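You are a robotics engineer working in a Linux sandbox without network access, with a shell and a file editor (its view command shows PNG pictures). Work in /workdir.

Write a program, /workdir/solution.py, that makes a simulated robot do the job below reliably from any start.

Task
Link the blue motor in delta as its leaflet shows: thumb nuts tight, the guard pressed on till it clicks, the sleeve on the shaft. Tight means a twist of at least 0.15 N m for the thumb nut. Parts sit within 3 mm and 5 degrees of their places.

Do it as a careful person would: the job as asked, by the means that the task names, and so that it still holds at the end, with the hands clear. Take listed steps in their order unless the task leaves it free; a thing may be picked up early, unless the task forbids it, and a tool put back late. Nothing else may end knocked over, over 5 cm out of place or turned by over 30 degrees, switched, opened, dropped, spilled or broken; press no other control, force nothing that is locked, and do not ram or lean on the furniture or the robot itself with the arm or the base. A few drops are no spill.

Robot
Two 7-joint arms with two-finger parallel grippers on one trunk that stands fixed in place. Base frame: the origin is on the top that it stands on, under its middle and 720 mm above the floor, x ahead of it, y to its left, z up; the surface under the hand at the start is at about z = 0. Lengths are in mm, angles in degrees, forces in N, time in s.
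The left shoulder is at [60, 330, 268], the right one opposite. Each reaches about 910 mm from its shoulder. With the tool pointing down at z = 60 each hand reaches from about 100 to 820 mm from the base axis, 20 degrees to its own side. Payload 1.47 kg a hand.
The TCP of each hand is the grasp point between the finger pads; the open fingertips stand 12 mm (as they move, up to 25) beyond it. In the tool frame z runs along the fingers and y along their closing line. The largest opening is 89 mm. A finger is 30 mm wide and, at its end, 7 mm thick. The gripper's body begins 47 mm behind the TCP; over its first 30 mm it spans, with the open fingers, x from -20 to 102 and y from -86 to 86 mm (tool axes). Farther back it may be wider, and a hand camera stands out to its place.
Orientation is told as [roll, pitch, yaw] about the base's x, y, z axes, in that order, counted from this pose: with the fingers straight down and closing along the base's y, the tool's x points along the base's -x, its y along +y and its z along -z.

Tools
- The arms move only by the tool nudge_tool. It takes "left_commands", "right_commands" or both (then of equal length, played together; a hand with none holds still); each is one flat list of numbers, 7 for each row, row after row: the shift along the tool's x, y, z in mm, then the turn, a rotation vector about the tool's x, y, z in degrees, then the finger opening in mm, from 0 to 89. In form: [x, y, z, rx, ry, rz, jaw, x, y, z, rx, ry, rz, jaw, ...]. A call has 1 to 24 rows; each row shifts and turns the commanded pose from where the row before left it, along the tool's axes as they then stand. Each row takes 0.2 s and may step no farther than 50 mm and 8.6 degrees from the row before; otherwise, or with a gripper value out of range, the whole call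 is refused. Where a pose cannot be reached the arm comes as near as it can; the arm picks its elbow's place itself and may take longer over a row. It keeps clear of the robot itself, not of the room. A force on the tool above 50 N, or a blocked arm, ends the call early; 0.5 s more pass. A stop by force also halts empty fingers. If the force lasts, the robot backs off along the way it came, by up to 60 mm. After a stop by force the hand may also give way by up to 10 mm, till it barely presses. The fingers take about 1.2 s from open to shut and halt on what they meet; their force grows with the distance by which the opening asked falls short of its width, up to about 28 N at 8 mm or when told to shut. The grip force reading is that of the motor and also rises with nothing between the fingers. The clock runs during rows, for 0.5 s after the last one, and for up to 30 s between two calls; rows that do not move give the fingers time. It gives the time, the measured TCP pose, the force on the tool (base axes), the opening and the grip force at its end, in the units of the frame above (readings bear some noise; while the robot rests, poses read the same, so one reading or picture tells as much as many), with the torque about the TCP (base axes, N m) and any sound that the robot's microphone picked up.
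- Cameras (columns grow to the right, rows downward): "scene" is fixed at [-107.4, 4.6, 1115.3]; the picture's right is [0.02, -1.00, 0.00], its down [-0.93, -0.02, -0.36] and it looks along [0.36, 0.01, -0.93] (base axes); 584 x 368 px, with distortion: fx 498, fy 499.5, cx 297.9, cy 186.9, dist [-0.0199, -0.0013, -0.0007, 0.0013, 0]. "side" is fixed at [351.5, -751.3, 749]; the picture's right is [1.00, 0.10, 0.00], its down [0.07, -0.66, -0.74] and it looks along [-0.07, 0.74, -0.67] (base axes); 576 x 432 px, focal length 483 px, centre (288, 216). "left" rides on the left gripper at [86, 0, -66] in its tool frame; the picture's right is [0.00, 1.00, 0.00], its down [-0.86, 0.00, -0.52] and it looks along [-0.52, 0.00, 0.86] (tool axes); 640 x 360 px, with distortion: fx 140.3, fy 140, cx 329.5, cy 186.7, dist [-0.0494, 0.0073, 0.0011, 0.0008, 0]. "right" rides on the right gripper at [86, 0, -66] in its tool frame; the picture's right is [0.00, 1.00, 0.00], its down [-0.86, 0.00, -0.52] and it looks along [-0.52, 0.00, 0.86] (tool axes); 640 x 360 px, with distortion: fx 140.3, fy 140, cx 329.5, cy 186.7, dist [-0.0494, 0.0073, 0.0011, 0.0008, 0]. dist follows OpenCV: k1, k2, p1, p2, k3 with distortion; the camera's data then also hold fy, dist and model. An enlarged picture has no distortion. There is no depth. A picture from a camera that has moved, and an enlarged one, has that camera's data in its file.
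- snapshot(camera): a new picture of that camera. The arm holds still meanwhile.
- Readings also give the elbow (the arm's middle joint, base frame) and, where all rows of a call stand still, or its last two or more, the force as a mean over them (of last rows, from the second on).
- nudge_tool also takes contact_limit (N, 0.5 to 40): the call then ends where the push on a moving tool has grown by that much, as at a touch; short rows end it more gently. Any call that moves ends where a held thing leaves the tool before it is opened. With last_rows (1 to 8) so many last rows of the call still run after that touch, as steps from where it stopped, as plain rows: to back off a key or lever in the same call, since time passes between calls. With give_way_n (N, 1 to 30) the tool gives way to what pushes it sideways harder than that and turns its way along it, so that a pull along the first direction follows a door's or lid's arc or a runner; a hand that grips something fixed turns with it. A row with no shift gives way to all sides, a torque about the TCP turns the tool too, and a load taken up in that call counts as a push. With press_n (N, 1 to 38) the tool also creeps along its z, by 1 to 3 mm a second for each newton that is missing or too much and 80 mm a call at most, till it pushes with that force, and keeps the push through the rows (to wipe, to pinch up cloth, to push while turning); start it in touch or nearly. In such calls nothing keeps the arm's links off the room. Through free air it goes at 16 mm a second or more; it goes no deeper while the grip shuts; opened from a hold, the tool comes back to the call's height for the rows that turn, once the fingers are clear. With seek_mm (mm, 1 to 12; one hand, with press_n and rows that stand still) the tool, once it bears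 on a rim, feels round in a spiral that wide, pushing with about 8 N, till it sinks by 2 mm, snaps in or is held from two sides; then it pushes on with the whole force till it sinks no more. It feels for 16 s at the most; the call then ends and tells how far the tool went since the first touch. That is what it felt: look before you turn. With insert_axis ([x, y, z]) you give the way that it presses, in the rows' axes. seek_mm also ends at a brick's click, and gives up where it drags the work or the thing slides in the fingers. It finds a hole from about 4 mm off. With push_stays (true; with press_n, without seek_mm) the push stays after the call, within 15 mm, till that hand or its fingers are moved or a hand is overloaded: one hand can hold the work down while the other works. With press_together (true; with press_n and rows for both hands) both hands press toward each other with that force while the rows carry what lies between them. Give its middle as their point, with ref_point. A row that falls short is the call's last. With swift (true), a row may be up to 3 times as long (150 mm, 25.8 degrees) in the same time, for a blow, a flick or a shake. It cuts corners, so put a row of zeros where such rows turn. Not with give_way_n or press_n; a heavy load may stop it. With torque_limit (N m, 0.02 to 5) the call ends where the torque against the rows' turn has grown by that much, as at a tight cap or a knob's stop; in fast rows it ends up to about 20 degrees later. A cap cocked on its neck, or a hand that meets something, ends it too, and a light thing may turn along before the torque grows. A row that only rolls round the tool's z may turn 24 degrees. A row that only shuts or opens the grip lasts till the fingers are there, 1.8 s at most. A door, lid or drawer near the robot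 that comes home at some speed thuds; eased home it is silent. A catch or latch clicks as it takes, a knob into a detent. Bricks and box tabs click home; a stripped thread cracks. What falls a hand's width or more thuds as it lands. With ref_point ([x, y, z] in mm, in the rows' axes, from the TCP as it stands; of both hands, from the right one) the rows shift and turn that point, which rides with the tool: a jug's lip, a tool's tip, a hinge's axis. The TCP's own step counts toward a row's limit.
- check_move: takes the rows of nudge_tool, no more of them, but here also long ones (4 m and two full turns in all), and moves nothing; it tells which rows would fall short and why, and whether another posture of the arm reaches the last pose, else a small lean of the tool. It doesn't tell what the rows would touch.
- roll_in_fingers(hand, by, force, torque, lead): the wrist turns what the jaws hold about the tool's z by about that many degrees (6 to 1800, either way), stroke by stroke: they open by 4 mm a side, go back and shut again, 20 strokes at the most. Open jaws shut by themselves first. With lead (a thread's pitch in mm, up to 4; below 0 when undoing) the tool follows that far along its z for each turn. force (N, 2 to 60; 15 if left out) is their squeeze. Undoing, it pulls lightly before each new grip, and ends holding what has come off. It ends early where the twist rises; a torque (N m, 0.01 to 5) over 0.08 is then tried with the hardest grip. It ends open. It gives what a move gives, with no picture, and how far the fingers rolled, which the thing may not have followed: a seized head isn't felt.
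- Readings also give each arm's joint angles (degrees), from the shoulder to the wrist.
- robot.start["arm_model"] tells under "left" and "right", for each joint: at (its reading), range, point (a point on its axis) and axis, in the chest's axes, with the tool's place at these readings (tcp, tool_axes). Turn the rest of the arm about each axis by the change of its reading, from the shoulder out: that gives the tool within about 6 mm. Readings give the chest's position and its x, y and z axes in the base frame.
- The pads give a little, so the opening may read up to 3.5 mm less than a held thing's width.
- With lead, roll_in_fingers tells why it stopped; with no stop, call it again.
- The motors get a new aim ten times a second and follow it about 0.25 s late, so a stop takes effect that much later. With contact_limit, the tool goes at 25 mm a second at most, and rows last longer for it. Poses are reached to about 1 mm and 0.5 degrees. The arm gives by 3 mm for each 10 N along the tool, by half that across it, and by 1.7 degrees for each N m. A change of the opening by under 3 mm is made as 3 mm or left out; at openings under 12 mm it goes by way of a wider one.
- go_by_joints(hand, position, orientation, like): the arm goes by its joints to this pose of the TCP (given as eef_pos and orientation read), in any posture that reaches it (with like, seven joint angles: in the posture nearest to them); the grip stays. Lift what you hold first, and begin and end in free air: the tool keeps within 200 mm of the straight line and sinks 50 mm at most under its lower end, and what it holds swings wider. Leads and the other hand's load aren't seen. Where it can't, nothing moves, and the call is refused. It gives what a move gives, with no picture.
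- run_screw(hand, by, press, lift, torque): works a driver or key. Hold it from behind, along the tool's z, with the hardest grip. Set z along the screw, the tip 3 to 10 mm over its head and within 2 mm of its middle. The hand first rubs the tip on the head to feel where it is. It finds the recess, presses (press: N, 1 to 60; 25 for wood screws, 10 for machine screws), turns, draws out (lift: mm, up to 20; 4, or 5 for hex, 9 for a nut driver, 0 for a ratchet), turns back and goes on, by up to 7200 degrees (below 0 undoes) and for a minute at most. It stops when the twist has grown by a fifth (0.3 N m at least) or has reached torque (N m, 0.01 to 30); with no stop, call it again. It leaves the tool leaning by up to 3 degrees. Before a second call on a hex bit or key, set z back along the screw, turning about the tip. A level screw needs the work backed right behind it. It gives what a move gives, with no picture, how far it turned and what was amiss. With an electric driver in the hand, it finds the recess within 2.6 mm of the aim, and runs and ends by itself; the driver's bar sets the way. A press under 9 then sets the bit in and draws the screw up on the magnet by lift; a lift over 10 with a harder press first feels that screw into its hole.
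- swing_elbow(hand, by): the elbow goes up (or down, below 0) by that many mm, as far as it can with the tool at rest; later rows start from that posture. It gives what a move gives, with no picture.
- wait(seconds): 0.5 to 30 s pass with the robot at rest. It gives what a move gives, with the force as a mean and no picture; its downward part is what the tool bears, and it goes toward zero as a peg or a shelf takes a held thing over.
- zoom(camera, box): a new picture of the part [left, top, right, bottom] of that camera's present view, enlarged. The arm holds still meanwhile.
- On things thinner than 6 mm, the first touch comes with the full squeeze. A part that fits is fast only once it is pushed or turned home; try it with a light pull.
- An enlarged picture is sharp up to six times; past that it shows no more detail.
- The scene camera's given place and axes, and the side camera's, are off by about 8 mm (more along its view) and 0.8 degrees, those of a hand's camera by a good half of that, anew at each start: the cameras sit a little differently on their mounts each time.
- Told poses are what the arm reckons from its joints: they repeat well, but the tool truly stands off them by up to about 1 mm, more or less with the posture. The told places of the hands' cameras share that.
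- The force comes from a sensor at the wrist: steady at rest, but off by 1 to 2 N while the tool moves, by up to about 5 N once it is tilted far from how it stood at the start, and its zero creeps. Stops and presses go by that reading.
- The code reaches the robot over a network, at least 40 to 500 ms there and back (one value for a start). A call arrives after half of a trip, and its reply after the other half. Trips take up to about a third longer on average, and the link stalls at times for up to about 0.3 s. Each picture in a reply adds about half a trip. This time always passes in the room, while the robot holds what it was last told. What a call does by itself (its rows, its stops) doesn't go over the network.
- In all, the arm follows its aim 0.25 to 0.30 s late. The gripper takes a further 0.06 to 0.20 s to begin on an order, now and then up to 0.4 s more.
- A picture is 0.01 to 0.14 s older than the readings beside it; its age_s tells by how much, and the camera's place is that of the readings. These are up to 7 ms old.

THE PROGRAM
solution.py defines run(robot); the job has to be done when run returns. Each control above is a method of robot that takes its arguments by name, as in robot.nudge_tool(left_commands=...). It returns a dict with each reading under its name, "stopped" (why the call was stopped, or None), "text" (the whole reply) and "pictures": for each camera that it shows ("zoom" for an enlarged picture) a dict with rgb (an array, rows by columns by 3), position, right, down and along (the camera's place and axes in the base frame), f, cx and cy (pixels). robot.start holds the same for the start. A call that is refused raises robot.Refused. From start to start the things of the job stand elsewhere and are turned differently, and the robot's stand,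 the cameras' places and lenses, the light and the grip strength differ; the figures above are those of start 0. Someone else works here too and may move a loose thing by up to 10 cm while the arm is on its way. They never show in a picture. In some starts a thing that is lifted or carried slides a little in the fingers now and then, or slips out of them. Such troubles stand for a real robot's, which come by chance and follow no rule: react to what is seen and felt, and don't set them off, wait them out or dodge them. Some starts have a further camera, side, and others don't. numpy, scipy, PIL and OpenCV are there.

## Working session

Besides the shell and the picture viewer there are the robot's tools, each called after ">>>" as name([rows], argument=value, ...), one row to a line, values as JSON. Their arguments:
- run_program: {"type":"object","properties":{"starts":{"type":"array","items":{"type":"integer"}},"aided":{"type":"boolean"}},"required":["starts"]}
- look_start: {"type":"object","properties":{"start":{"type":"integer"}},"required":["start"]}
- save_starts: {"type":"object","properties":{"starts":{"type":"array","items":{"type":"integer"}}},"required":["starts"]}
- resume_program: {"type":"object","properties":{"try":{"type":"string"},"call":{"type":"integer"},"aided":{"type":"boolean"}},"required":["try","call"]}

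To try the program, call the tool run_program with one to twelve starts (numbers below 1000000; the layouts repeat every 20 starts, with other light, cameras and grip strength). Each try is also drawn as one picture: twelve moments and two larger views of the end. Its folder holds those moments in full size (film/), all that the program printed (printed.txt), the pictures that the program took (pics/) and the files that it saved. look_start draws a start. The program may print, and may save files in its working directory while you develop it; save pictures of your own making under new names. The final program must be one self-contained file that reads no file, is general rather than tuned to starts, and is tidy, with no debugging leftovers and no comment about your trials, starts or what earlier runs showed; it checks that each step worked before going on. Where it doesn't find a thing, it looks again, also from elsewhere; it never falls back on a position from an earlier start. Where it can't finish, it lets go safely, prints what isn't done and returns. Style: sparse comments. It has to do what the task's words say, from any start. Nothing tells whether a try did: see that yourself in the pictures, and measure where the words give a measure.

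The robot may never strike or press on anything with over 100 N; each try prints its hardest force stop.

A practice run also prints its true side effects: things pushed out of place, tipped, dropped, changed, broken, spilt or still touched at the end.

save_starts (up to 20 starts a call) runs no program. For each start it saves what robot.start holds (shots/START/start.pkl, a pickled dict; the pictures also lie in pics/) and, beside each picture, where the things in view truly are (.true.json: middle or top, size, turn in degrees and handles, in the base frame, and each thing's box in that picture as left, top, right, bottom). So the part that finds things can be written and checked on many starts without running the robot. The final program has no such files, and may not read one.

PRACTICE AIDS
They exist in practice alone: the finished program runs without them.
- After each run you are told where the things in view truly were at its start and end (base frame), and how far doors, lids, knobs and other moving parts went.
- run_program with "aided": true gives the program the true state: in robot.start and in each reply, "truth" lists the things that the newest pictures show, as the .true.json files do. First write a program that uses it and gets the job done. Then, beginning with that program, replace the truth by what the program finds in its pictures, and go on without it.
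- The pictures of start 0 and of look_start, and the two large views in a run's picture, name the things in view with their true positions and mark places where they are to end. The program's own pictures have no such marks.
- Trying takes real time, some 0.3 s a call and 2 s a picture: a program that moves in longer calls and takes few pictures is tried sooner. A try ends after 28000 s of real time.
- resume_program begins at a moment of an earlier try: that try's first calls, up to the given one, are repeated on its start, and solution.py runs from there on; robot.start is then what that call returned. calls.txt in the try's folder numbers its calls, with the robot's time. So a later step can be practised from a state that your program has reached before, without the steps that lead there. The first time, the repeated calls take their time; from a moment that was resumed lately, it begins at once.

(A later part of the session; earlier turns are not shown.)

View /tmp/a.png

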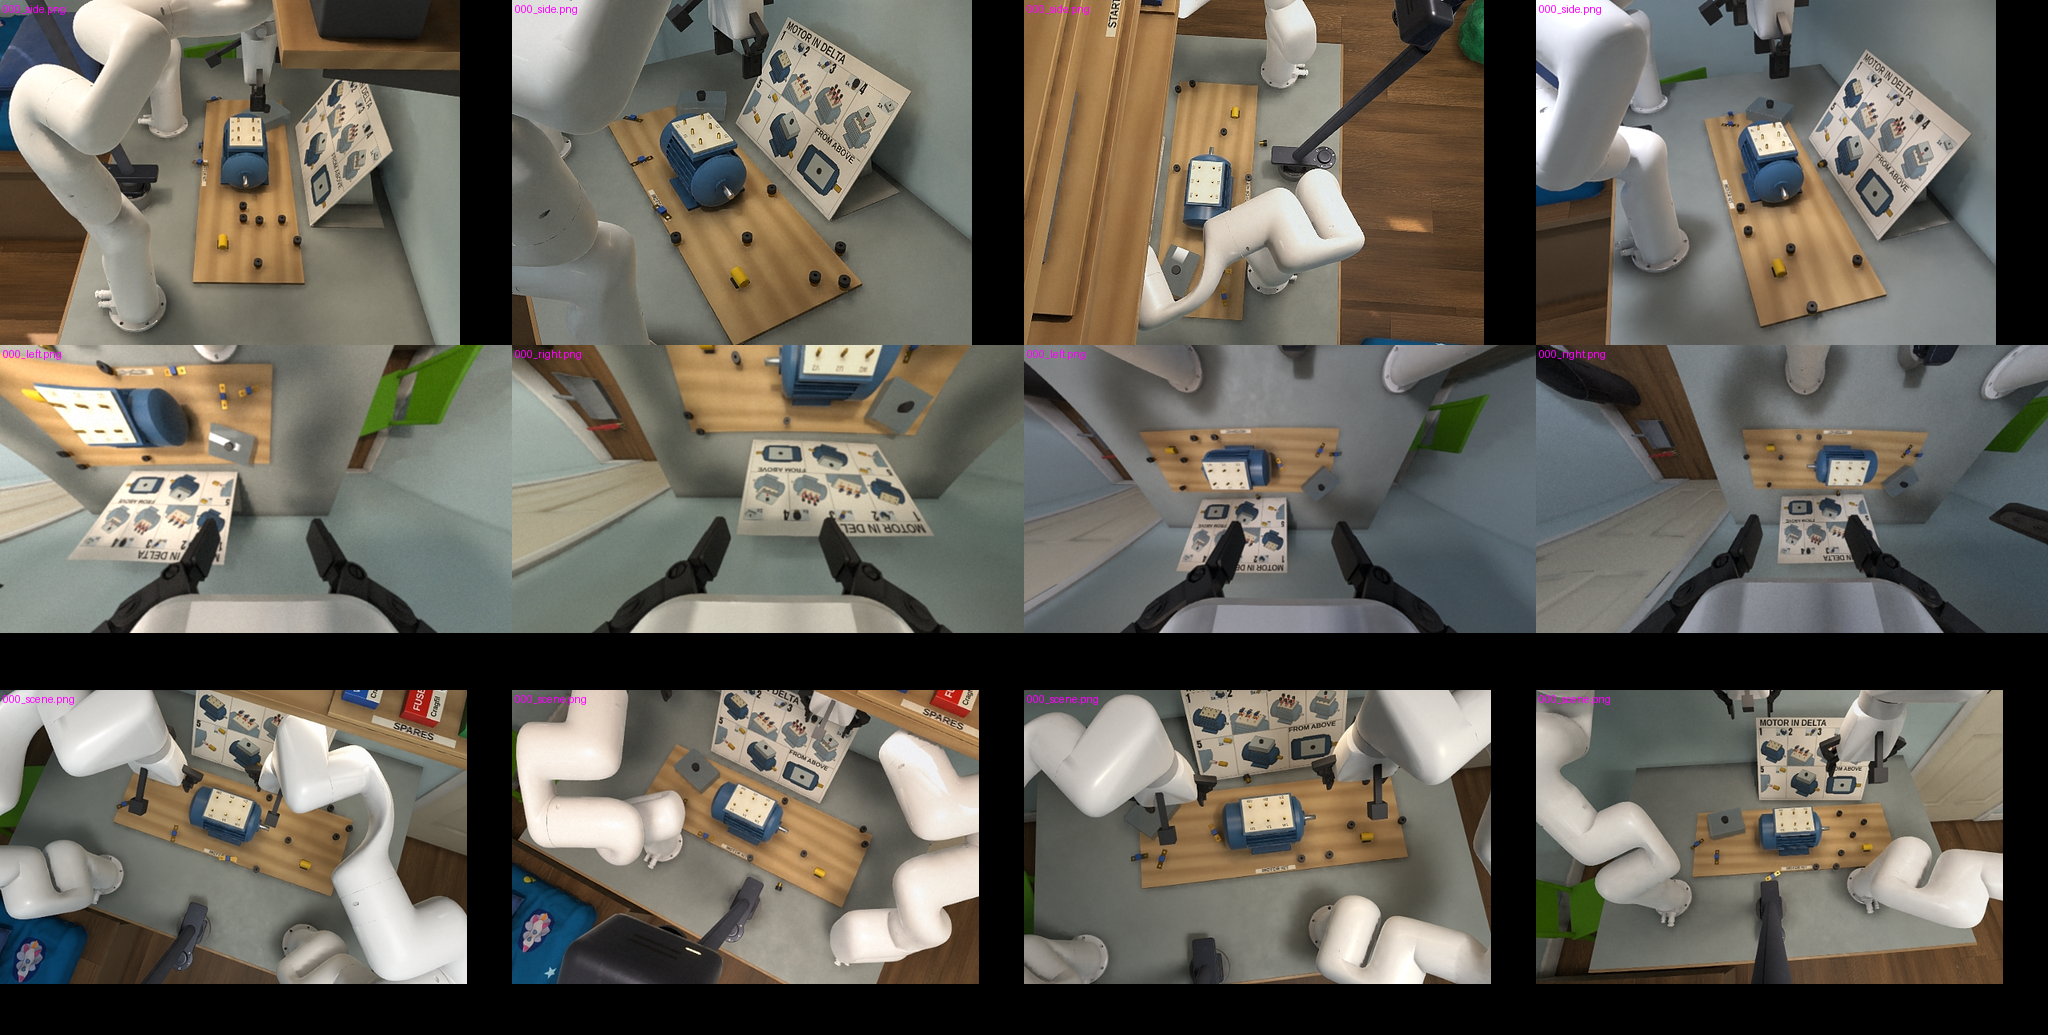

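```bash
cd /workdir; mkdir -p src; cat > src/a_geom.py <<'EOF'
"""Links the motor in delta: three links, six thumb nuts, the guard and the shaft sleeve.

Poses are 4x4 matrices in mm. The motor's frame has its origin in the middle of the
terminal plate's top, z up and the shaft toward -y.
"""
import itertools

import cv2
import numpy as np
from numpy.linalg import inv, norm
from scipy import ndimage
from scipy.optimize import least_squares
from scipy.spatial import ConvexHull
from scipy.spatial.transform import Rotation

X, Y, Z = np.eye(3)


# ---------------------------------------------------------------- poses

def frame(position=(0, 0, 0), axes=np.eye(3)):
    pose = np.eye(4)
    pose[:3, :3], pose[:3, 3] = axes, position
    return pose


def shift(x=0.0, y=0.0, z=0.0):
    return frame((x, y, z))


def turn(axis, degrees=1.0):
    return frame(axes=Rotation.from_rotvec(np.multiply(axis, degrees), degrees=True).as_matrix())


def apply(pose, points):
    return np.asarray(points, float) @ pose[:3, :3].T + pose[:3, 3]


def rotvec(pose):
    return Rotation.from_matrix(pose[:3, :3]).as_rotvec(degrees=True)


def angle(a, b):
    return np.degrees(np.arctan2(norm(np.cross(a, b)), np.dot(a, b)))


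def heading(vector):
    return np.degrees(np.arctan2(vector[1], vector[0]))


def wrap(degrees):
    return (degrees + 180) % 360 - 180


def swing(a, b):
    """The shortest turn that takes direction a to direction b."""
    axis = np.cross(a, b)
    return turn(axis / norm(axis) if norm(axis) > 1e-9 else X, angle(a, b))


def pointing_down(position, bearing):
    """A tool pose with the fingers down and the camera's side toward the bearing."""
    return frame(position) @ turn(Z, bearing) @ turn(X, 180)


def split(pose):
    """A tool's lean from straight down, as a rotation vector, and its bearing."""
    lean = swing(-Z, pose[:3, 2])
    return rotvec(lean), heading(lean[:3, :3].T @ pose[:3, 0])


def gap(a, b):
    return norm(a[:3, 3] - b[:3, 3])


EOF
cat > src/b_view.py <<'EOF'
# ---------------------------------------------------------------- pictures

class View:
    """A picture with its camera; that of a hand follows the arm's present calibration."""

    def __init__(self, picture, arm=None, tool=None):
        self.arm, self.tool = arm, tool
        self.jaw = arm.opening if arm else None
        self.rgb = cv2.GaussianBlur(np.asarray(picture['rgb'], np.float32), (0, 0), 0.8)
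        self.focal = np.array([picture['f'], picture.get('fy', picture['f'])], float)
        self.centre = np.array([picture['cx'], picture['cy']], float)
        self.dist = picture.get('dist')
        self.told = frame(picture['position'],
                          np.c_[picture['right'], picture['down'], picture['along']])

    @property
    def pose(self):
        return self.tool @ self.arm.mount if self.arm else self.told

    @property
    def white(self):
        return self.arm.white if self.arm else np.ones(3, np.float32)

    def pixels(self, local):
        xy = local[..., :2] / np.maximum(local[..., 2:], 1e-3)
        if self.dist is not None:
            r2 = np.minimum((xy ** 2).sum(-1, keepdims=True), 9)
            xy = xy * (1 + self.dist[0] * r2 + self.dist[1] * r2 ** 2)
        return xy * self.focal + self.centre

    def project(self, points):
        return self.pixels(apply(inv(self.pose), points))

    def ray(self, uv):
        way = self.pose[:3, :3] @ [*((np.asarray(uv) - self.centre) / self.focal), 1]
        return way / norm(way)

    def at_height(self, uv, z):
        eye, way = self.pose[:3, 3], self.ray(uv)
        return eye + way * (z - eye[2]) / min(way[2], -1e-3)

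    def scale(self, point):
        """Pixels per mm at that point."""
        return self.focal[0] / max(apply(inv(self.pose), point)[2], 1)

    def shows(self, uv, margin=0):
        height, width = self.rgb.shape[:2]
        return np.all((uv >= margin) & (uv <= np.array([width, height]) - 1 - margin), axis=-1)

    def sample(self, uv):
        colours = cv2.remap(self.rgb, uv.astype(np.float32), None, cv2.INTER_LINEAR,
                            borderMode=cv2.BORDER_REPLICATE)
        return colours / self.white


def find_plate(views):
    """The place where a light patch is flanked by the motor's blue, summed over views."""
    grid = np.stack(np.meshgrid(np.arange(100, 600, 2.5), np.arange(-450, 450, 2.5),
                                [PLATE_Z], indexing='ij'), -1)[:, :, 0]
    total = np.zeros(grid.shape[:2])
    for view in views:
        uv = view.project(grid)
        rgb = view.sample(uv) * view.shows(uv)[..., None]
        blue = (rgb[..., 2] > 1.35 * rgb[..., 0] + 4).astype(float)
        light = ((rgb.min(-1) > 70) & (rgb[..., 0] > 0.9 * rgb[..., 2])
                 & (rgb[..., 2] > 0.58 * rgb[..., 0])).astype(float)
        ends = ndimage.uniform_filter(blue, (24, 12))
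        flanks = np.sqrt(np.abs(np.roll(ends, 32, 1) * np.roll(ends, -30, 1)))
        total += ndimage.uniform_filter(light, (32, 44)) ** 3 * flanks
    total = ndimage.gaussian_filter(total, 2)
    best = np.unravel_index(total.argmax(), total.shape)
    return grid[best] if total[best] > 0.15 else None


EOF
cat > src/d_arm.py <<'EOF'
# ---------------------------------------------------------------- arms

MOUNT = frame((86, 0, -66.7), np.c_[Y, [-0.856, 0, -0.517], [-0.517, 0, 0.856]])
TRAVEL_Z = 275


class Arm:
    def __init__(self, robot, name):
        self.robot, self.name = robot, name
        self.side = 1 if name == 'left' else -1
        self.shoulder = np.array([60, 330 * self.side, 268.0])
        self.mount, self.white = MOUNT, np.ones(3, np.float32)
        self.lens = View(robot.start['pictures'][name])
        self.read(robot.start)
        self.aim, self.jaw = self.pose, self.opening

    def read(self, reply):
        def reading(key):
            return np.array(reply[f'{self.name}_{key}'], float)
        axes = Rotation.from_euler('xyz', reading('orientation'), degrees=True).as_matrix()
        self.pose = frame(reading('eef_pos'), axes @ np.diag([-1, 1, -1]))
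        self.force, self.torque = reading('force'), reading('ft_torque')
        self.opening, self.joints = float(reading('opening')), reading('joint angles')
        self.stopped, self.heard = reply.get('stopped'), str(reply.get('heard') or '')

    def rows(self, way, step=48, degrees=8.4):
        rows, pose = [], self.aim
        for goal in way:
            change = inv(pose) @ goal
            count = int(max(norm(change[:3, 3]) / step, norm(rotvec(change)) / degrees)) + 1
            stride, spin = (goal - pose)[:3, 3] / count, rotvec(change) / count
            for _ in range(count):
                rows.append([*(pose[:3, :3].T @ stride), *spin, self.jaw])
                pose = frame(stride) @ pose @ turn(spin)
        return rows

    def play(self, rows, **options):
        """Runs rows and keeps track of the commanded pose; false if they were cut short."""
        for first in range(0, len(rows), 24):
            chunk = rows[first:first + 24]
            commands = {f'{self.name}_commands': [float(v) for row in chunk for v in row]}
            self.read(self.robot.nudge_tool(**commands, **options))
            for row in chunk:
                self.aim = self.aim @ frame(row[:3]) @ turn(row[3:6])
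            miss = inv(self.aim) @ self.pose
            if self.stopped or 'press_n' in options or norm(miss[:3, 3]) > 3:
                self.aim = self.pose
            elif norm(self.force) < 4:
                self.aim = self.aim @ frame(0.3 * miss[:3, 3]) @ turn(rotvec(miss), 0.3)
            if self.stopped:
                return False
        return True

    def move(self, *way, jaw=None, step=48, **options):
        self.jaw = self.jaw if jaw is None else jaw
        return self.play(self.rows(way, step), **options)

    def grip(self, jaw):
        self.jaw = jaw
        return self.play([[0] * 6 + [jaw]])

    def reaches(self, way):
        rows = self.rows(way, step=1000, degrees=170)
        try:
            reply = self.robot.check_move(
                **{f'{self.name}_commands': [float(v) for row in rows for v in row]})
        except self.robot.Refused:
            return False
        return not reply.get(f'{self.name} hand would fall short')

    def winding(self, pose):
        """The camera's bearing from the way out of the shoulder; the wrist ends near 180."""
        return wrap(split(pose)[1] - heading(pose[:3, 3] - self.shoulder))

    def route(self, start, goal, height, winding=None):
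        """Up to that height, across round the shoulder and down, within the wrist's range."""
        wound = self.winding(start)
        if winding is None:
            felt = self.side * self.joints[6]
            wound = felt + wrap(wound - felt)
        ends = [np.array([*p[:2, 3], max(p[2, 3], height)]) for p in (start, goal)]
        least = min(280, *(norm((end - self.shoulder)[:2]) for end in ends))
        leans = split(start)[0], split(goal)[0]
        way = []
        for t in np.linspace(0, 1, 7):
            out = ends[0] + t * (ends[1] - ends[0]) - self.shoulder
            out[:2] *= max(1, least / norm(out[:2]))
            bearing = heading(out) + wound + t * (self.winding(goal) - wound)
            way.append(frame(self.shoulder + out) @ turn(leans[0] + t * (leans[1] - leans[0]))
                       @ pointing_down((0, 0, 0), bearing))
        return way + [goal]

    def zoom(self, point, times):
        u, v = self.lens.pixels(apply(inv(self.pose @ self.mount), point))
        size = np.array(self.lens.rgb.shape[1::-1])
        half = size / times / 2
        middle = np.clip([u, v], half, size - half)
        box = [int(round(edge)) for edge in (*(middle - half), *(middle + half))]
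        reply = self.robot.zoom(camera=self.name, box=box)
        if f'{self.name}_eef_pos' in reply:
            self.read(reply)
        return View(reply['pictures']['zoom'], self, self.pose)


EOF
cat > src/harness.py <<'EOF'


# ======================= development harness =======================
import pickle, time, traceback
LOGF = open('log.txt', 'w')
np.set_printoptions(precision=2, suppress=True, linewidth=200)
def say(*a): print(*a, file=LOGF, flush=True)
SHOTS = []
class Spy:
    def __init__(s, r): s._r = r; s.start = r.start; s.Refused = r.Refused; s.n = 0; s.truth = r.start.get('truth'); s.t = r.start.get('time_s'); s.last = r.start
    def __getattr__(s, name):
        f = getattr(s._r, name)
        def call(**k):
            try: out = f(**k)
            except s._r.Refused as e:
                say('REFUSED', name, str(e)[:200]); raise
            s.n += 1; s.truth = out.get('truth', s.truth); s.t = out.get('time_s', s.t)
            if name == 'check_move':
                if any('fall short' in q and out[q] for q in out): say(f'#{s.n} check', out['text'][:230].replace('\n', ' | '))
            elif name in ('zoom', 'snapshot'): s.pic = out
            else:
                s.last = out
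                h = 'left' if 'left_commands' in k or k.get('hand') == 'left' else 'right'
                opts = {a: b for a, b in k.items() if not a.endswith('commands')}
                extra = {q: (v[:110] if isinstance(v, str) else v) for q, v in out.items() if v is not None and not q.startswith(('left', 'right', 'chest', 'time_s', 'truth', 'pictures', 'text', 'stopped in'))}
                say(f'#{s.n} t={s.t} {h[0]} n={len(k.get(h+"_commands", []))//7}', out[h+'_eef_pos'], out[h+'_orientation'], 'F', out[h+'_force'], 'Tz', out[h+'_ft_torque'][2], 'o', out[h+'_opening'], 'q7', out[h+'_joint angles'][6], opts or '', extra or '')
            return out
        return call
_zoom = Arm.zoom
def _spy_zoom(self, point, times):
    v = _zoom(self, point, times)
    SHOTS.append(dict(n=self.robot.n, arm=self.name, pic=self.robot.pic['pictures']['zoom'], tool=v.tool, mount=self.mount, white=self.white, jaw=self.opening, point=np.array(point), times=times, truth=self.robot.truth, tag=TAG[0], keys=list(self.robot.pic)))
    return v
Arm.zoom = _spy_zoom
TAG = ['']
def dump(): pickle.dump(SHOTS, open('shots.pkl', 'wb'))
EOF
cat > src/t_collect.py <<'EOF'
PLATE_Z=155.4
def run(robot):
    robot=Spy(robot)
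    arms=[Arm(robot,n) for n in ('left','right')]
    things=robot.start['truth']
    C=find_plate([View(p) for p in robot.start['pictures'].values()]); say('coarse',C)
    def go(a,goal,h=TRAVEL_Z):
        way=a.route(a.aim,goal,h)
        if not a.reaches(way): say('NOT REACHED',goal[:3,3]); return False
        return a.move(*way)
    def park(a): return go(a,pointing_down((150,600*a.side,290),a.side*20))
    for a in arms: a.move(frame((*a.aim[:2,3],290),a.aim[:3,:3]))
    park(arms[1])
    for a in arms:
        az=heading(C-a.shoulder)
        for psi,pitch,roll,d in ((110,0,0,120),(50,25,0,90),(0,-20,0,85),(-50,0,20,85),(-110,0,0,70))[::1 if a.side>0 else -1]:
            goal=pointing_down(C,az-psi)@turn(Y,pitch)@turn(X,roll)@shift(-25,0,-d)
            if go(a,goal,0):
                TAG[0]='cal'; a.zoom(C,2.3)
        goal=pointing_down((C[0],C[1]+205*a.side,285),90*a.side)
        if go(a,goal):
            TAG[0]='survey'; a.zoom((C[0],C[1]+235*a.side,10),2)
            for t in robot.start['truth']+[t for t in robot.truth if not any(t['centre']==u['centre'] for u in robot.start['truth'])]:
                if t['name'] in('thumb nut','blue strap link','clear guard','shaft sleeve') and (t['centre'][1]-C[1])*a.side>-30:
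                    TAG[0]=t['name']; a.zoom(t['centre'],6 if t['name']!='clear guard' else 4)
        if a.side>0: park(a)
    dump()
EOF
cat > dev/build.sh <<'EOF'
#!/bin/bash
# build.sh [test file]: joins the parts; with a test file the harness is added
cd /workdir
cat src/[a-g]_*.py > /tmp/joined.py
if [ -n "$1" ]; then cat /tmp/joined.py src/harness.py src/$1 > solution.py; else cp /tmp/joined.py solution.py; fi
cp /tmp/joined.py dev/sol.py
python3 -m py_compile solution.py
EOF
chmod +x dev/build.sh; dev/build.sh t_collect.py; cat > /tmp/t.py <<'EOF'
import sys,pickle,json; sys.path.insert(0,'/workdir/dev')
import sol; from sol import *
sol.PLATE_Z=155.4
for i in range(40):
    s=pickle.load(open(f'/workdir/shots/{i}/start.pkl','rb'))
    t=[x['centre'] for c in ('scene','side','left','right') if c in s['pictures'] for x in json.load(open(f'/workdir/shots/{i}/pics/000_{c}.true.json'))['things'] if x['name']=='blue motor'][0]
    V={k:View(p) for k,p in s['pictures'].items()}
    def e(v):
        c=find_plate(v); return None if c is None else np.round(c[:2]-t[:2]-[0,8]).astype(int).tolist()
    print(i,e(V.values()),e([v for k,v in V.items() if k!='side']),{k:e([v]) for k,v in V.items()})
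EOF
python3 /tmp/t.py
```

```text
0 [0, -8] [0, -5] {'scene': [14, 12], 'right': [-3, -8], 'left': None, 'side': [4, -15]}
1 [0, 0] [2, 0] {'scene': [2, 0], 'right': [0, -2], 'left': None, 'side': [-3, 5]}
2 [-10, 10] [-8, 8] {'scene': [-10, 18], 'right': [-8, 0], 'left': None, 'side': None}
3 [-6, -8] [-6, -8] {'scene': [12, 15], 'right': [-6, -10], 'left': None, 'side': None}
4 [7, 0] [7, 0] {'scene': [4, 2], 'right': [10, -8], 'left': None, 'side': [7, 2]}
5 [-6, -5] [-6, -5] {'scene': [-16, -12], 'right': [4, 0], 'left': None, 'side': None}
6 [-10, 5] [-10, 5] {'scene': [-13, 10], 'right': [0, -12], 'left': None, 'side': None}
7 [-3, -5] [0, -5] {'scene': [-6, -8], 'right': [2, -5], 'left': [0, 5], 'side': [-8, -5]}
8 [4, -5] [0, -5] {'scene': [0, -8], 'right': [0, -5], 'left': None, 'side': [10, -8]}
9 [0, -2] [2, -2] {'scene': [-6, -8], 'right': [4, 0], 'left': None, 'side': None}
10 [2, 2] [2, 2] {'scene': [-10, 12], 'right': [4, -2], 'left': None, 'side': [-8, -20]}
11 [0, -8] [-6, -10] {'scene': [17, 20], 'right': [-6, -10], 'left': None, 'side': [2, -5]}
12 [-3, 0] [-6, 5] {'scene': [-8, 10], 'right': [-3, -2], 'left': [-6, 5], 'side': [2, -10]}
13 [7, 0] [7, -2] {'scene': [7, -2], 'right': None, 'left': None, 'side': [7, 5]}
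14 [2, 0] [0, 2] {'scene': [0, 5], 'right': [0, 2], 'left': None, 'side': [7, -8]}
15 [7, 2] [7, 2] {'scene': [20, 8], 'right': [0, 0], 'left': None, 'side': None}
16 [-3, -5] [-3, -5] {'scene': [-23, -5], 'right': [2, -2], 'left': None, 'side': None}
17 [0, 2] [0, 2] {'scene': [-10, 12], 'right': [0, -2], 'left': None, 'side': [7, 2]}
18 [-8, 5] [-8, 5] {'scene': [-6, 12], 'right': [-10, -2], 'left': None, 'side': None}
19 [0, -2] [0, -2] {'scene': [-3, 5], 'right': [2, -8], 'left': None, 'side': None}
20 [2, -5] [0, -2] {'scene': [-6, 0], 'right': [2, -5], 'left': None, 'side': [10, -18]}
21 [-3, -2] [-6, -2] {'scene': [-16, -2], 'right': [-3, -5], 'left': None, 'side': [4, -2]}
22 [2, 8] [2, 8] {'scene': [-3, 22], 'right': [2, -2], 'left': None, 'side': [2, 10]}
23 [2, 2] [-6, 5] {'scene': [-13, 12], 'right': [-3, -2], 'left': None, 'side': [10, 2]}
24 [2, 12] [2, 12] {'scene': [2, 18], 'right': [7, -8], 'left': [2, 18], 'side': [0, 10]}
25 [2, 0] [2, 5] {'scene': [4, 8], 'right': [2, 2], 'left': None, 'side': [2, -8]}
26 [14, 12] [14, 12] {'scene': [20, 18], 'right': [4, -10], 'left': None, 'side': None}
27 [4, 2] [4, 2] {'scene': [0, 2], 'right': None, 'left': None, 'side': None}
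28 [-6, 5] [-6, 8] {'scene': [-10, 10], 'right': [0, -2], 'left': None, 'side': [-3, 5]}
29 [4, -2] [7, -2] {'scene': [4, -8], 'right': [7, 0], 'left': None, 'side': [-8, 0]}
30 [0, -2] [-3, 2] {'scene': [0, 8], 'right': [-3, -2], 'left': None, 'side': [4, -12]}
31 [0, -2] [0, -2] {'scene': [0, -8], 'right': [0, 2], 'left': None, 'side': None}
32 [-3, 20] [2, 2] {'scene': [0, 18], 'right': [4, -5], 'left': None, 'side': [-6, 25]}
33 [4, 5] [7, 5] {'scene': [12, 8], 'right': [0, 2], 'left': None, 'side': [-3, 10]}
34 [4, -2] [2, -12] {'scene': None, 'right': [2, -12], 'left': None, 'side': [10, 8]}
35 [7, -5] [10, -2] {'scene': [12, -10], 'right': [7, 0], 'left': None, 'side': [-8, -15]}
36 [0, 5] [0, 5] {'scene': [-3, 15], 'right': [2, -5], 'left': None, 'side': None}
37 [2, -2] [4, 0] {'scene': [7, 18], 'right': [4, -2], 'left': None, 'side': [-6, -5]}
38 [-6, -2] [-6, 0] {'scene': [-16, 2], 'right': [-3, -2], 'left': None, 'side': [0, -2]}
39 [7, 2] [7, 2] {'scene': [17, 8], 'right': [2, -2], 'left': None, 'side': None}
```

>>> run_program(starts=[15,7], aided=true)

```text
start 15: the program ran to its end; ended at 64 s after 56 calls; force stops 0; side effects: none; picture: runs/012_start15/film.png
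truly, at the start (base frame, mm): blue strap link middle [233.0, 18.0, 15.0], turned 100.0 degrees; blue strap link middle [206.0, 128.0, 8.0], turned 17.0 degrees; blue strap link middle [261.0, 369.0, 15.0], turned -75.0 degrees; shaft sleeve middle [296.0, -262.0, 21.0], turned 86.0 degrees; thumb nut middle [518.0, -206.0, 10.0], turned 79.0 degrees; thumb nut middle [361.0, -223.0, 21.0], turned 141.0 degrees; thumb nut middle [435.0, -381.0, 12.0], turned 1.0 degrees; thumb nut middle [496.0, 61.0, 12.0], turned -96.0 degrees; thumb nut middle [182.0, -56.0, 12.0], turned -108.0 degrees; thumb nut middle [366.0, -267.0, 21.0], turned -171.0 degrees; clear guard middle [414.0, 291.0, 39.0], turned 72.0 degrees; blue motor middle [353.0, 2.0, 89.0], turned -90.0 degrees; motor kit board middle [358.0, 0.0, 7.0], turned -90.0 degrees; spares board middle [422.0, -250.0, 705.0], turned -90.0 degrees; motor leaflet middle [628.0, -37.0, 133.0], turned -89.0 degrees
truly, at the end (base frame, mm): blue strap link middle [233.0, 18.0, 15.0], turned 100.0 degrees; blue strap link middle [206.0, 128.0, 8.0], turned 17.0 degrees; blue strap link middle [261.0, 369.0, 15.0], turned -75.0 degrees; shaft sleeve middle [296.0, -262.0, 21.0], turned 86.0 degrees; thumb nut middle [518.0, -206.0, 10.0], turned 79.0 degrees; thumb nut middle [361.0, -223.0, 21.0], turned 141.0 degrees; thumb nut middle [435.0, -381.0, 12.0], turned 1.0 degrees; thumb nut middle [496.0, 61.0, 12.0], turned -96.0 degrees; thumb nut middle [182.0, -56.0, 12.0], turned -108.0 degrees; thumb nut middle [366.0, -267.0, 21.0], turned -171.0 degrees; clear guard middle [414.0, 291.0, 39.0], turned 72.0 degrees; blue motor middle [353.0, 2.0, 89.0], turned -90.0 degrees; motor kit board middle [358.0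, 0.0, 7.0], turned -90.0 degrees; motor leaflet middle [628.0, -37.0, 133.0], turned -89.0 degrees; spares board middle [422.0, -250.0, 705.0], turned -90.0 degrees

start 7: the program ran to its end; ended at 69 s after 55 calls; force stops 0; side effects: none; picture: runs/012_start7/film.png
truly, at the start (base frame, mm): blue strap link middle [172.0, 142.0, 13.0], turned 60.0 degrees; blue strap link middle [170.0, 223.0, 8.0], turned 180.0 degrees; blue strap link middle [203.0, 467.0, 15.0], turned 119.0 degrees; shaft sleeve middle [246.0, -163.0, 21.0], turned 86.0 degrees; thumb nut middle [429.0, -159.0, 21.0], turned -32.0 degrees; thumb nut middle [297.0, -88.0, 21.0], turned -122.0 degrees; thumb nut middle [297.0, -45.0, 21.0], turned 171.0 degrees; thumb nut middle [396.0, -90.0, 21.0], turned 74.0 degrees; thumb nut middle [338.0, -94.0, 21.0], turned 117.0 degrees; thumb nut middle [330.0, -227.0, 21.0], turned 28.0 degrees; clear guard middle [376.0, 351.0, 39.0], turned 35.0 degrees; blue motor middle [303.0, 102.0, 89.0], turned -90.0 degrees; motor kit board middle [308.0, 100.0, 7.0], turned -90.0 degrees; motor leaflet middle [567.0, 115.0, 133.0], turned -90.0 degrees
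truly, at the end (base frame, mm): blue strap link middle [172.0, 142.0, 13.0], turned 60.0 degrees; blue strap link middle [170.0, 223.0, 8.0], turned 180.0 degrees; blue strap link middle [203.0, 467.0, 15.0], turned 119.0 degrees; shaft sleeve middle [246.0, -163.0, 21.0], turned 86.0 degrees; thumb nut middle [429.0, -159.0, 21.0], turned -32.0 degrees; thumb nut middle [297.0, -88.0, 21.0], turned -122.0 degrees; thumb nut middle [297.0, -45.0, 21.0], turned 171.0 degrees; thumb nut middle [396.0, -90.0, 21.0], turned 74.0 degrees; thumb nut middle [338.0, -94.0, 21.0], turned 117.0 degrees; thumb nut middle [330.0, -227.0, 21.0], turned 28.0 degrees; clear guard middle [376.0, 351.0, 39.0], turned 35.0 degrees; blue motor middle [303.0, 102.0, 89.0], turned -90.0 degrees; motor kit board middle [308.0, 100.0, 7.0], turned -90.0 degrees; motor leaflet middle [567.0, 115.0, 133.0], turned -90.0 degrees
```

```bash
cd /workdir; ls runs; cut -c1-220 runs/*_start15/log.txt
```

```text
002_start0
003_start0
005_start0
006_start0
007_start0
008_start0
009_start0
010_start0
011_start0
012_start15
012_start7
coarse [360.   12.5 155.4]
#1 t=1.2 l n=2 [363.0, 146.0, 289.9] [0.0, 0.1, 0.1] F [0.2, -0.2, 0.2] Tz 0.01 o 89.0 q7 -137.5  
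#2 t=2.3 r n=2 [372.3, -121.5, 289.8] [0.0, 0.1, 0.0] F [-0.2, 0.1, -0.7] Tz 0.0 o 89.0 q7 -139.3  
#4 t=7.9 r n=24 [198.4, -571.9, 289.9] [0.1, 0.2, -176.7] F [0.9, 0.6, -0.2] Tz 0.0 o 89.0 q7 -39.2  
#5 t=9.4 r n=4 [149.1, -599.8, 290.0] [0.0, -0.2, 159.9] F [0.4, 0.1, -0.3] Tz 0.0 o 89.0 q7 -26.5  
#7 t=11.9 l n=8 [382.8, 21.8, 275.7] [0.0, 0.0, 23.3] F [0.2, 0.0, -0.1] Tz 0.0 o 89.0 q7 -111.1  
#10 t=15.8 l n=14 [366.9, 73.2, 226.8] [0.1, 25.0, 83.4] F [0.0, -0.2, 0.0] Tz 0.0 o 89.0 q7 -75.1  
#13 t=19.6 l n=14 [363.4, 8.5, 243.7] [-0.2, -20.0, 133.3] F [0.4, 0.0, -0.1] Tz 0.01 o 89.0 q7 -1.4  
#16 t=23.5 l n=14 [336.9, -17.9, 235.6] [-20.1, 0.0, -176.4] F [0.3, 0.1, 0.0] Tz 0.01 o 89.0 q7 61.6  
#19 t=27.4 l n=14 [349.2, -10.0, 225.0] [-0.1, -0.3, -116.7] F [0.1, -0.1, 0.0] Tz 0.0 o 89.0 q7 113.4  
#22 t=30.2 l n=9 [360.1, 218.0, 284.9] [0.1, -0.1, -89.9] F [0.2, 0.1, 0.0] Tz -0.01 o 89.0 q7 123.4  
#30 t=35.4 l n=15 [150.9, 600.1, 290.7] [-0.1, 0.1, -160.1] F [0.3, -0.4, 0.2] Tz -0.01 o 89.0 q7 13.7  
#32 t=41.9 r n=24 [369.6, -30.4, 229.8] [0.0, 0.2, -27.0] F [0.2, 0.3, -0.2] Tz 0.01 o 89.0 q7 -108.4  
#33 t=43.8 r n=2 [382.4, 3.7, 225.5] [0.0, 0.3, -21.2] F [0.1, 0.1, -0.2] Tz 0.01 o 89.0 q7 -113.0  
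#36 t=47.7 r n=14 [392.9, -7.5, 235.3] [-19.9, 0.0, -81.1] F [0.2, 0.3, -0.6] Tz 0.04 o 89.0 q7 -63.5  
#39 t=51.5 r n=14 [363.2, 16.8, 243.9] [0.0, -20.2, -131.2] F [0.2, 0.1, -0.2] Tz 0.01 o 89.0 q7 -2.5  
#42 t=55.4 r n=14 [299.4, 13.8, 226.6] [-0.2, 25.2, 179.0] F [0.3, 0.2, 0.0] Tz 0.0 o 89.0 q7 83.9  
#45 t=59.3 r n=14 [348.3, 34.4, 275.1] [0.2, 0.2, 118.6] F [0.2, 0.1, 0.2] Tz 0.01 o 89.0 q7 113.3  
#48 t=62.0 r n=8 [359.8, -192.6, 285.1] [-0.1, -0.2, 90.1] F [0.4, 0.7, -0.1] Tz 0.01 o 89.0 q7 123.7  
```

>>> run_program(starts=[2,4,8,11,13,14,17,18], aided=true)

```text
start 2: the program ran to its end; ended at 65 s after 56 calls; force stops 0; side effects: none; picture: runs/013_start2/film.png
truly, at the start (base frame, mm): blue strap link middle [235.0, -44.0, 15.0], turned 118.0 degrees; blue strap link middle [373.0, 278.0, 15.0], turned -96.0 degrees; blue strap link middle [296.0, 235.0, 15.0], turned -90.0 degrees; shaft sleeve middle [296.0, -312.0, 21.0], turned 86.0 degrees; thumb nut middle [250.0, -113.0, 21.0], turned 12.0 degrees; thumb nut middle [581.0, -289.0, 10.0], turned 53.0 degrees; thumb nut middle [419.0, -318.0, 21.0], turned 95.0 degrees; thumb nut middle [465.0, -65.0, 21.0], turned 155.0 degrees; thumb nut middle [374.0, -288.0, 21.0], turned 103.0 degrees; thumb nut middle [480.0, -397.0, 21.0], turned -16.0 degrees; clear guard middle [410.0, 185.0, 39.0], turned -90.0 degrees; blue motor middle [353.0, -48.0, 89.0], turned -90.0 degrees; spares board middle [422.0, -300.0, 705.0], turned -90.0 degrees; links middle [430.0, -222.0, 717.0], turned 0.0 degrees; motor leaflet middle [621.0, -7.0, 133.0], turned -87.0 degrees; motor kit board middle [358.0, -50.0, 7.0], turned -90.0 degrees
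truly, at the end (base frame, mm): blue strap link middle [235.0, -44.0, 15.0], turned 118.0 degrees; blue strap link middle [373.0, 278.0, 15.0], turned -96.0 degrees; blue strap link middle [296.0, 235.0, 15.0], turned -90.0 degrees; shaft sleeve middle [296.0, -312.0, 21.0], turned 86.0 degrees; thumb nut middle [250.0, -113.0, 21.0], turned 12.0 degrees; thumb nut middle [581.0, -289.0, 10.0], turned 53.0 degrees; thumb nut middle [419.0, -318.0, 21.0], turned 95.0 degrees; thumb nut middle [465.0, -65.0, 21.0], turned 155.0 degrees; thumb nut middle [374.0, -288.0, 21.0], turned 103.0 degrees; thumb nut middle [480.0, -397.0, 21.0], turned -16.0 degrees; clear guard middle [410.0, 185.0, 39.0], turned -90.0 degrees; blue motor middle [353.0, -48.0, 89.0], turned -90.0 degrees; motor kit board middle [358.0, -50.0, 7.0], turned -90.0 degrees; motor leaflet middle [621.0, -7.0, 133.0], turned -87.0 degrees; spares board middle [422.0, -300.0, 705.0], turned -90.0 degrees; links middle [430.0, -222.0, 717.0], turned 0.0 degrees

start 4: the program ran to its end; ended at 76 s after 56 calls; force stops 0; side effects: none; picture: runs/013_start4/film.png
truly, at the start (base frame, mm): blue strap link middle [144.0, -39.0, 15.0], turned 124.0 degrees; blue strap link middle [123.0, 89.0, 12.0], turned -22.0 degrees; blue strap link middle [196.0, 285.0, 15.0], turned -90.0 degrees; shaft sleeve middle [196.0, -263.0, 21.0], turned 88.0 degrees; thumb nut middle [277.0, -181.0, 21.0], turned -154.0 degrees; thumb nut middle [149.0, 28.0, 21.0], turned -41.0 degrees; thumb nut middle [199.0, -160.0, 21.0], turned 172.0 degrees; thumb nut middle [404.0, -182.0, 12.0], turned 118.0 degrees; thumb nut middle [372.0, -369.0, 21.0], turned -96.0 degrees; thumb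 nut middle [117.0, -156.0, 12.0], turned -128.0 degrees; clear guard middle [311.0, 258.0, 39.0], turned 113.0 degrees; blue motor middle [253.0, 2.0, 89.0], turned -90.0 degrees; motor leaflet middle [528.0, 0.0, 133.0], turned -90.0 degrees; motor kit board middle [258.0, 0.0, 7.0], turned -90.0 degrees
truly, at the end (base frame, mm): blue strap link middle [144.0, -39.0, 15.0], turned 124.0 degrees; blue strap link middle [123.0, 89.0, 12.0], turned -22.0 degrees; blue strap link middle [196.0, 285.0, 15.0], turned -90.0 degrees; shaft sleeve middle [196.0, -263.0, 21.0], turned 88.0 degrees; thumb nut middle [277.0, -181.0, 21.0], turned -154.0 degrees; thumb nut middle [149.0, 28.0, 21.0], turned -41.0 degrees; thumb nut middle [199.0, -160.0, 21.0], turned 172.0 degrees; thumb nut middle [404.0, -182.0, 12.0], turned 118.0 degrees; thumb nut middle [372.0, -369.0, 21.0], turned -96.0 degrees; thumb nut middle [117.0, -156.0, 12.0], turned -128.0 degrees; clear guard middle [311.0, 258.0, 39.0], turned 113.0 degrees; blue motor middle [253.0, 2.0, 89.0], turned -90.0 degrees; motor kit board middle [258.0, 0.0, 7.0], turned -90.0 degrees; motor leaflet middle [528.0, 0.0, 133.0], turned -90.0 degrees

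start 8: the program ran to its end; ended at 64 s after 55 calls; force stops 0; side effects: none; picture: runs/013_start8/film.png
truly, at the start (base frame, mm): blue strap link middle [254.0, 360.0, 15.0], turned -169.0 degrees; blue strap link middle [217.0, 229.0, 15.0], turned 7.0 degrees; blue strap link middle [196.0, 285.0, 15.0], turned -90.0 degrees; shaft sleeve middle [196.0, -263.0, 21.0], turned 88.0 degrees; thumb nut middle [371.0, -353.0, 21.0], turned -43.0 degrees; thumb nut middle [288.0, -399.0, 10.0], turned -9.0 degrees; thumb nut middle [241.0, -395.0, 10.0], turned -2.0 degrees; thumb nut middle [293.0, -165.0, 21.0], turned 144.0 degrees; thumb nut middle [325.0, -331.0, 21.0], turned -91.0 degrees; thumb nut middle [279.0, -249.0, 21.0], turned -70.0 degrees; clear guard middle [310.0, 235.0, 39.0], turned -90.0 degrees; blue motor middle [253.0, 2.0, 89.0], turned -90.0 degrees; motor leaflet middle [516.0, 22.0, 133.0], turned -86.0 degrees; motor kit board middle [258.0, 0.0, 7.0], turned -90.0 degrees
truly, at the end (base frame, mm): blue strap link middle [254.0, 360.0, 15.0], turned -169.0 degrees; blue strap link middle [217.0, 229.0, 15.0], turned 7.0 degrees; blue strap link middle [196.0, 285.0, 15.0], turned -90.0 degrees; shaft sleeve middle [196.0, -263.0, 21.0], turned 88.0 degrees; thumb nut middle [371.0, -353.0, 21.0], turned -43.0 degrees; thumb nut middle [288.0, -399.0, 10.0], turned -9.0 degrees; thumb nut middle [241.0, -395.0, 10.0], turned -2.0 degrees; thumb nut middle [293.0, -165.0, 21.0], turned 144.0 degrees; thumb nut middle [325.0, -331.0, 21.0], turned -91.0 degrees; thumb nut middle [279.0, -249.0, 21.0], turned -70.0 degrees; clear guard middle [310.0, 235.0, 39.0], turned -90.0 degrees; blue motor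 middle [253.0, 2.0, 89.0], turned -90.0 degrees; motor kit board middle [258.0, 0.0, 7.0], turned -90.0 degrees; motor leaflet middle [516.0, 22.0, 133.0], turned -86.0 degrees

start 11: the program ran to its end; ended at 84 s after 56 calls; force stops 0; side effects: none; picture: runs/013_start11/film.png
truly, at the start (base frame, mm): blue strap link middle [169.0, 73.0, 11.0], turned 27.0 degrees; blue strap link middle [256.0, 120.0, 15.0], turned 26.0 degrees; blue strap link middle [246.0, 235.0, 15.0], turned -90.0 degrees; shaft sleeve middle [246.0, -313.0, 21.0], turned 88.0 degrees; thumb nut middle [207.0, -77.0, 21.0], turned 77.0 degrees; thumb nut middle [275.0, -358.0, 21.0], turned 149.0 degrees; thumb nut middle [435.0, -313.0, 21.0], turned 91.0 degrees; thumb nut middle [383.0, -234.0, 21.0], turned -104.0 degrees; thumb nut middle [240.0, -220.0, 21.0], turned 113.0 degrees; thumb nut middle [181.0, -184.0, 21.0], turned 167.0 degrees; clear guard middle [387.0, 210.0, 39.0], turned -132.0 degrees; blue motor middle [303.0, -48.0, 89.0], turned -90.0 degrees; motor kit board middle [308.0, -50.0, 7.0], turned -90.0 degrees; motor leaflet middle [579.0, -59.0, 133.0], turned -91.0 degrees
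truly, at the end (base frame, mm): blue strap link middle [169.0, 73.0, 11.0], turned 27.0 degrees; blue strap link middle [256.0, 120.0, 15.0], turned 26.0 degrees; blue strap link middle [246.0, 235.0, 15.0], turned -90.0 degrees; shaft sleeve middle [246.0, -313.0, 21.0], turned 88.0 degrees; thumb nut middle [207.0, -77.0, 21.0], turned 77.0 degrees; thumb nut middle [275.0, -358.0, 21.0], turned 149.0 degrees; thumb nut middle [435.0, -313.0, 21.0], turned 91.0 degrees; thumb nut middle [383.0, -234.0, 21.0], turned -104.0 degrees; thumb nut middle [240.0, -220.0, 21.0], turned 113.0 degrees; thumb nut middle [181.0, -184.0, 21.0], turned 167.0 degrees; clear guard middle [387.0, 210.0, 39.0], turned -132.0 degrees; blue motor middle [303.0, -48.0, 89.0], turned -90.0 degrees; motor kit board middle [308.0, -50.0, 7.0], turned -90.0 degrees; motor leaflet middle [579.0, -59.0, 133.0], turned -91.0 degrees

start 13: the program ran to its end; ended at 66 s after 56 calls; force stops 0; side effects: none; picture: runs/013_start13/film.png
truly, at the start (base frame, mm): blue strap link middle [140.0, 215.0, 15.0], turned 4.0 degrees; blue strap link middle [196.0, 335.0, 15.0], turned -90.0 degrees; blue strap link middle [184.0, 407.0, 15.0], turned -166.0 degrees; shaft sleeve middle [196.0, -163.0, 21.0], turned 88.0 degrees; thumb nut middle [138.0, 52.0, 21.0], turned -101.0 degrees; thumb nut middle [226.0, -93.0, 21.0], turned 159.0 degrees; thumb nut middle [342.0, -254.0, 21.0], turned -138.0 degrees; thumb nut middle [360.0, 36.0, 21.0], turned 79.0 degrees; thumb nut middle [100.0, -69.0, 10.0], turned 96.0 degrees; thumb nut middle [386.0, -231.0, 21.0], turned -16.0 degrees; clear guard middle [322.0, 346.0, 39.0], turned 73.0 degrees; motor leaflet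 middle [513.0, 138.0, 133.0], turned -91.0 degrees; blue motor middle [253.0, 102.0, 89.0], turned -90.0 degrees; links middle [330.0, -72.0, 717.0], turned 0.0 degrees; spares board middle [322.0, -150.0, 705.0], turned -90.0 degrees; motor kit board middle [258.0, 100.0, 7.0], turned -90.0 degrees
truly, at the end (base frame, mm): blue strap link middle [140.0, 215.0, 15.0], turned 4.0 degrees; blue strap link middle [196.0, 335.0, 15.0], turned -90.0 degrees; blue strap link middle [184.0, 407.0, 15.0], turned -166.0 degrees; shaft sleeve middle [196.0, -163.0, 21.0], turned 88.0 degrees; thumb nut middle [138.0, 52.0, 21.0], turned -101.0 degrees; thumb nut middle [226.0, -93.0, 21.0], turned 159.0 degrees; thumb nut middle [342.0, -254.0, 21.0], turned -138.0 degrees; thumb nut middle [360.0, 36.0, 21.0], turned 79.0 degrees; thumb nut middle [100.0, -69.0, 10.0], turned 96.0 degrees; thumb nut middle [386.0, -231.0, 21.0], turned -16.0 degrees; clear guard middle [322.0, 346.0, 39.0], turned 73.0 degrees; blue motor middle [253.0, 102.0, 89.0], turned -90.0 degrees; motor kit board middle [258.0, 100.0, 7.0], turned -90.0 degrees; motor leaflet middle [513.0, 138.0, 133.0], turned -91.0 degrees; spares board middle [322.0, -150.0, 705.0], turned -90.0 degrees; links middle [330.0, -72.0, 717.0], turned 0.0 degrees

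start 14: the program ran to its end; ended at 79 s after 52 calls; force stops 0; side effects: none; picture: runs/013_start14/film.png
truly, at the start (base frame, mm): blue strap link middle [361.0, -43.0, 15.0], turned 112.0 degrees; blue strap link middle [316.0, 173.0, 14.0], turned 1.0 degrees; blue strap link middle [303.0, 109.0, 15.0], turned -112.0 degrees; shaft sleeve middle [296.0, -462.0, 21.0], turned 87.0 degrees; thumb nut middle [333.0, -424.0, 21.0], turned 163.0 degrees; thumb nut middle [458.0, -490.0, 21.0], turned -13.0 degrees; thumb nut middle [255.0, -273.0, 21.0], turned -153.0 degrees; thumb nut middle [511.0, -152.0, 10.0], turned -73.0 degrees; thumb nut middle [256.0, -350.0, 21.0], turned 93.0 degrees; thumb nut middle [329.0, -568.0, 21.0], turned 98.0 degrees; clear guard middle [437.0, 122.0, 39.0], turned 138.0 degrees; blue motor middle [353.0, -198.0, 89.0], turned -90.0 degrees; motor kit board middle [358.0, -200.0, 7.0], turned -90.0 degrees
truly, at the end (base frame, mm): blue strap link middle [361.0, -43.0, 15.0], turned 112.0 degrees; blue strap link middle [316.0, 173.0, 14.0], turned 1.0 degrees; blue strap link middle [303.0, 109.0, 15.0], turned -112.0 degrees; shaft sleeve middle [296.0, -462.0, 21.0], turned 87.0 degrees; thumb nut middle [333.0, -424.0, 21.0], turned 163.0 degrees; thumb nut middle [458.0, -490.0, 21.0], turned -13.0 degrees; thumb nut middle [255.0, -273.0, 21.0], turned -153.0 degrees; thumb nut middle [511.0, -152.0, 10.0], turned -73.0 degrees; thumb nut middle [256.0, -350.0, 21.0], turned 93.0 degrees; thumb nut middle [329.0, -568.0, 21.0], turned 98.0 degrees; clear guard middle [437.0, 122.0, 39.0], turned 138.0 degrees; blue motor middle [353.0, -198.0, 89.0], turned -90.0 degrees; motor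 kit board middle [358.0, -200.0, 7.0], turned -90.0 degrees; motor leaflet middle [624.0, -225.0, 133.0], turned -88.0 degrees

start 17: the program ran to its end; ended at 58 s after 55 calls; force stops 0; side effects: none; picture: runs/013_start17/film.png
truly, at the start (base frame, mm): blue strap link middle [113.0, -12.0, 10.0], turned 27.0 degrees; blue strap link middle [252.0, 261.0, 15.0], turned 39.0 degrees; blue strap link middle [196.0, 185.0, 15.0], turned -90.0 degrees; shaft sleeve middle [196.0, -363.0, 21.0], turned 87.0 degrees; thumb nut middle [129.0, -235.0, 21.0], turned 87.0 degrees; thumb nut middle [297.0, -373.0, 21.0], turned -69.0 degrees; thumb nut middle [246.0, -319.0, 21.0], turned -97.0 degrees; thumb nut middle [340.0, -286.0, 21.0], turned -99.0 degrees; thumb nut middle [132.0, -165.0, 21.0], turned 83.0 degrees; thumb nut middle [178.0, -262.0, 21.0], turned 20.0 degrees; clear guard middle [322.0, 150.0, 39.0], turned 101.0 degrees; blue motor middle [253.0, -98.0, 89.0], turned -90.0 degrees; motor leaflet middle [519.0, -192.0, 133.0], turned -94.0 degrees; motor kit board middle [258.0, -100.0, 7.0], turned -90.0 degrees
truly, at the end (base frame, mm): blue strap link middle [113.0, -12.0, 10.0], turned 27.0 degrees; blue strap link middle [252.0, 261.0, 15.0], turned 39.0 degrees; blue strap link middle [196.0, 185.0, 15.0], turned -90.0 degrees; shaft sleeve middle [196.0, -363.0, 21.0], turned 87.0 degrees; thumb nut middle [129.0, -235.0, 21.0], turned 87.0 degrees; thumb nut middle [297.0, -373.0, 21.0], turned -69.0 degrees; thumb nut middle [246.0, -319.0, 21.0], turned -97.0 degrees; thumb nut middle [340.0, -286.0, 21.0], turned -99.0 degrees; thumb nut middle [132.0, -165.0, 21.0], turned 83.0 degrees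; thumb nut middle [178.0, -262.0, 21.0], turned 20.0 degrees; clear guard middle [322.0, 150.0, 39.0], turned 101.0 degrees; blue motor middle [253.0, -98.0, 89.0], turned -90.0 degrees; motor kit board middle [258.0, -100.0, 7.0], turned -90.0 degrees; motor leaflet middle [519.0, -192.0, 133.0], turned -94.0 degrees

start 18: the program ran to its end; ended at 72 s after 55 calls; force stops 0; side effects: none; picture: runs/013_start18/film.png
truly, at the start (base frame, mm): blue strap link middle [220.0, 76.0, 13.0], turned -68.0 degrees; blue strap link middle [296.0, 235.0, 15.0], turned -90.0 degrees; blue strap link middle [296.0, 285.0, 15.0], turned -90.0 degrees; shaft sleeve middle [296.0, -263.0, 21.0], turned 85.0 degrees; thumb nut middle [237.0, -115.0, 21.0], turned -124.0 degrees; thumb nut middle [474.0, -261.0, 21.0], turned -173.0 degrees; thumb nut middle [322.0, -195.0, 21.0], turned -145.0 degrees; thumb nut middle [461.0, -71.0, 21.0], turned -47.0 degrees; thumb nut middle [416.0, -418.0, 12.0], turned -35.0 degrees; thumb nut middle [353.0, -300.0, 21.0], turned 24.0 degrees; clear guard middle [413.0, 266.0, 39.0], turned 47.0 degrees; blue motor middle [353.0, 2.0, 89.0], turned -90.0 degrees; motor kit board middle [358.0, 0.0, 7.0], turned -90.0 degrees
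truly, at the end (base frame, mm): blue strap link middle [220.0, 76.0, 13.0], turned -68.0 degrees; blue strap link middle [296.0, 235.0, 15.0], turned -90.0 degrees; blue strap link middle [296.0, 285.0, 15.0], turned -90.0 degrees; shaft sleeve middle [296.0, -263.0, 21.0], turned 85.0 degrees; thumb nut middle [237.0, -115.0, 21.0], turned -124.0 degrees; thumb nut middle [474.0, -261.0, 21.0], turned -173.0 degrees; thumb nut middle [322.0, -195.0, 21.0], turned -145.0 degrees; thumb nut middle [461.0, -71.0, 21.0], turned -47.0 degrees; thumb nut middle [416.0, -418.0, 12.0], turned -35.0 degrees; thumb nut middle [353.0, -300.0, 21.0], turned 24.0 degrees; clear guard middle [413.0, 266.0, 39.0], turned 47.0 degrees; blue motor middle [353.0, 2.0, 89.0], turned -90.0 degrees; motor kit board middle [358.0, 0.0, 7.0], turned -90.0 degrees; motor leaflet middle [617.0, 3.0, 133.0], turned -87.0 degrees
```

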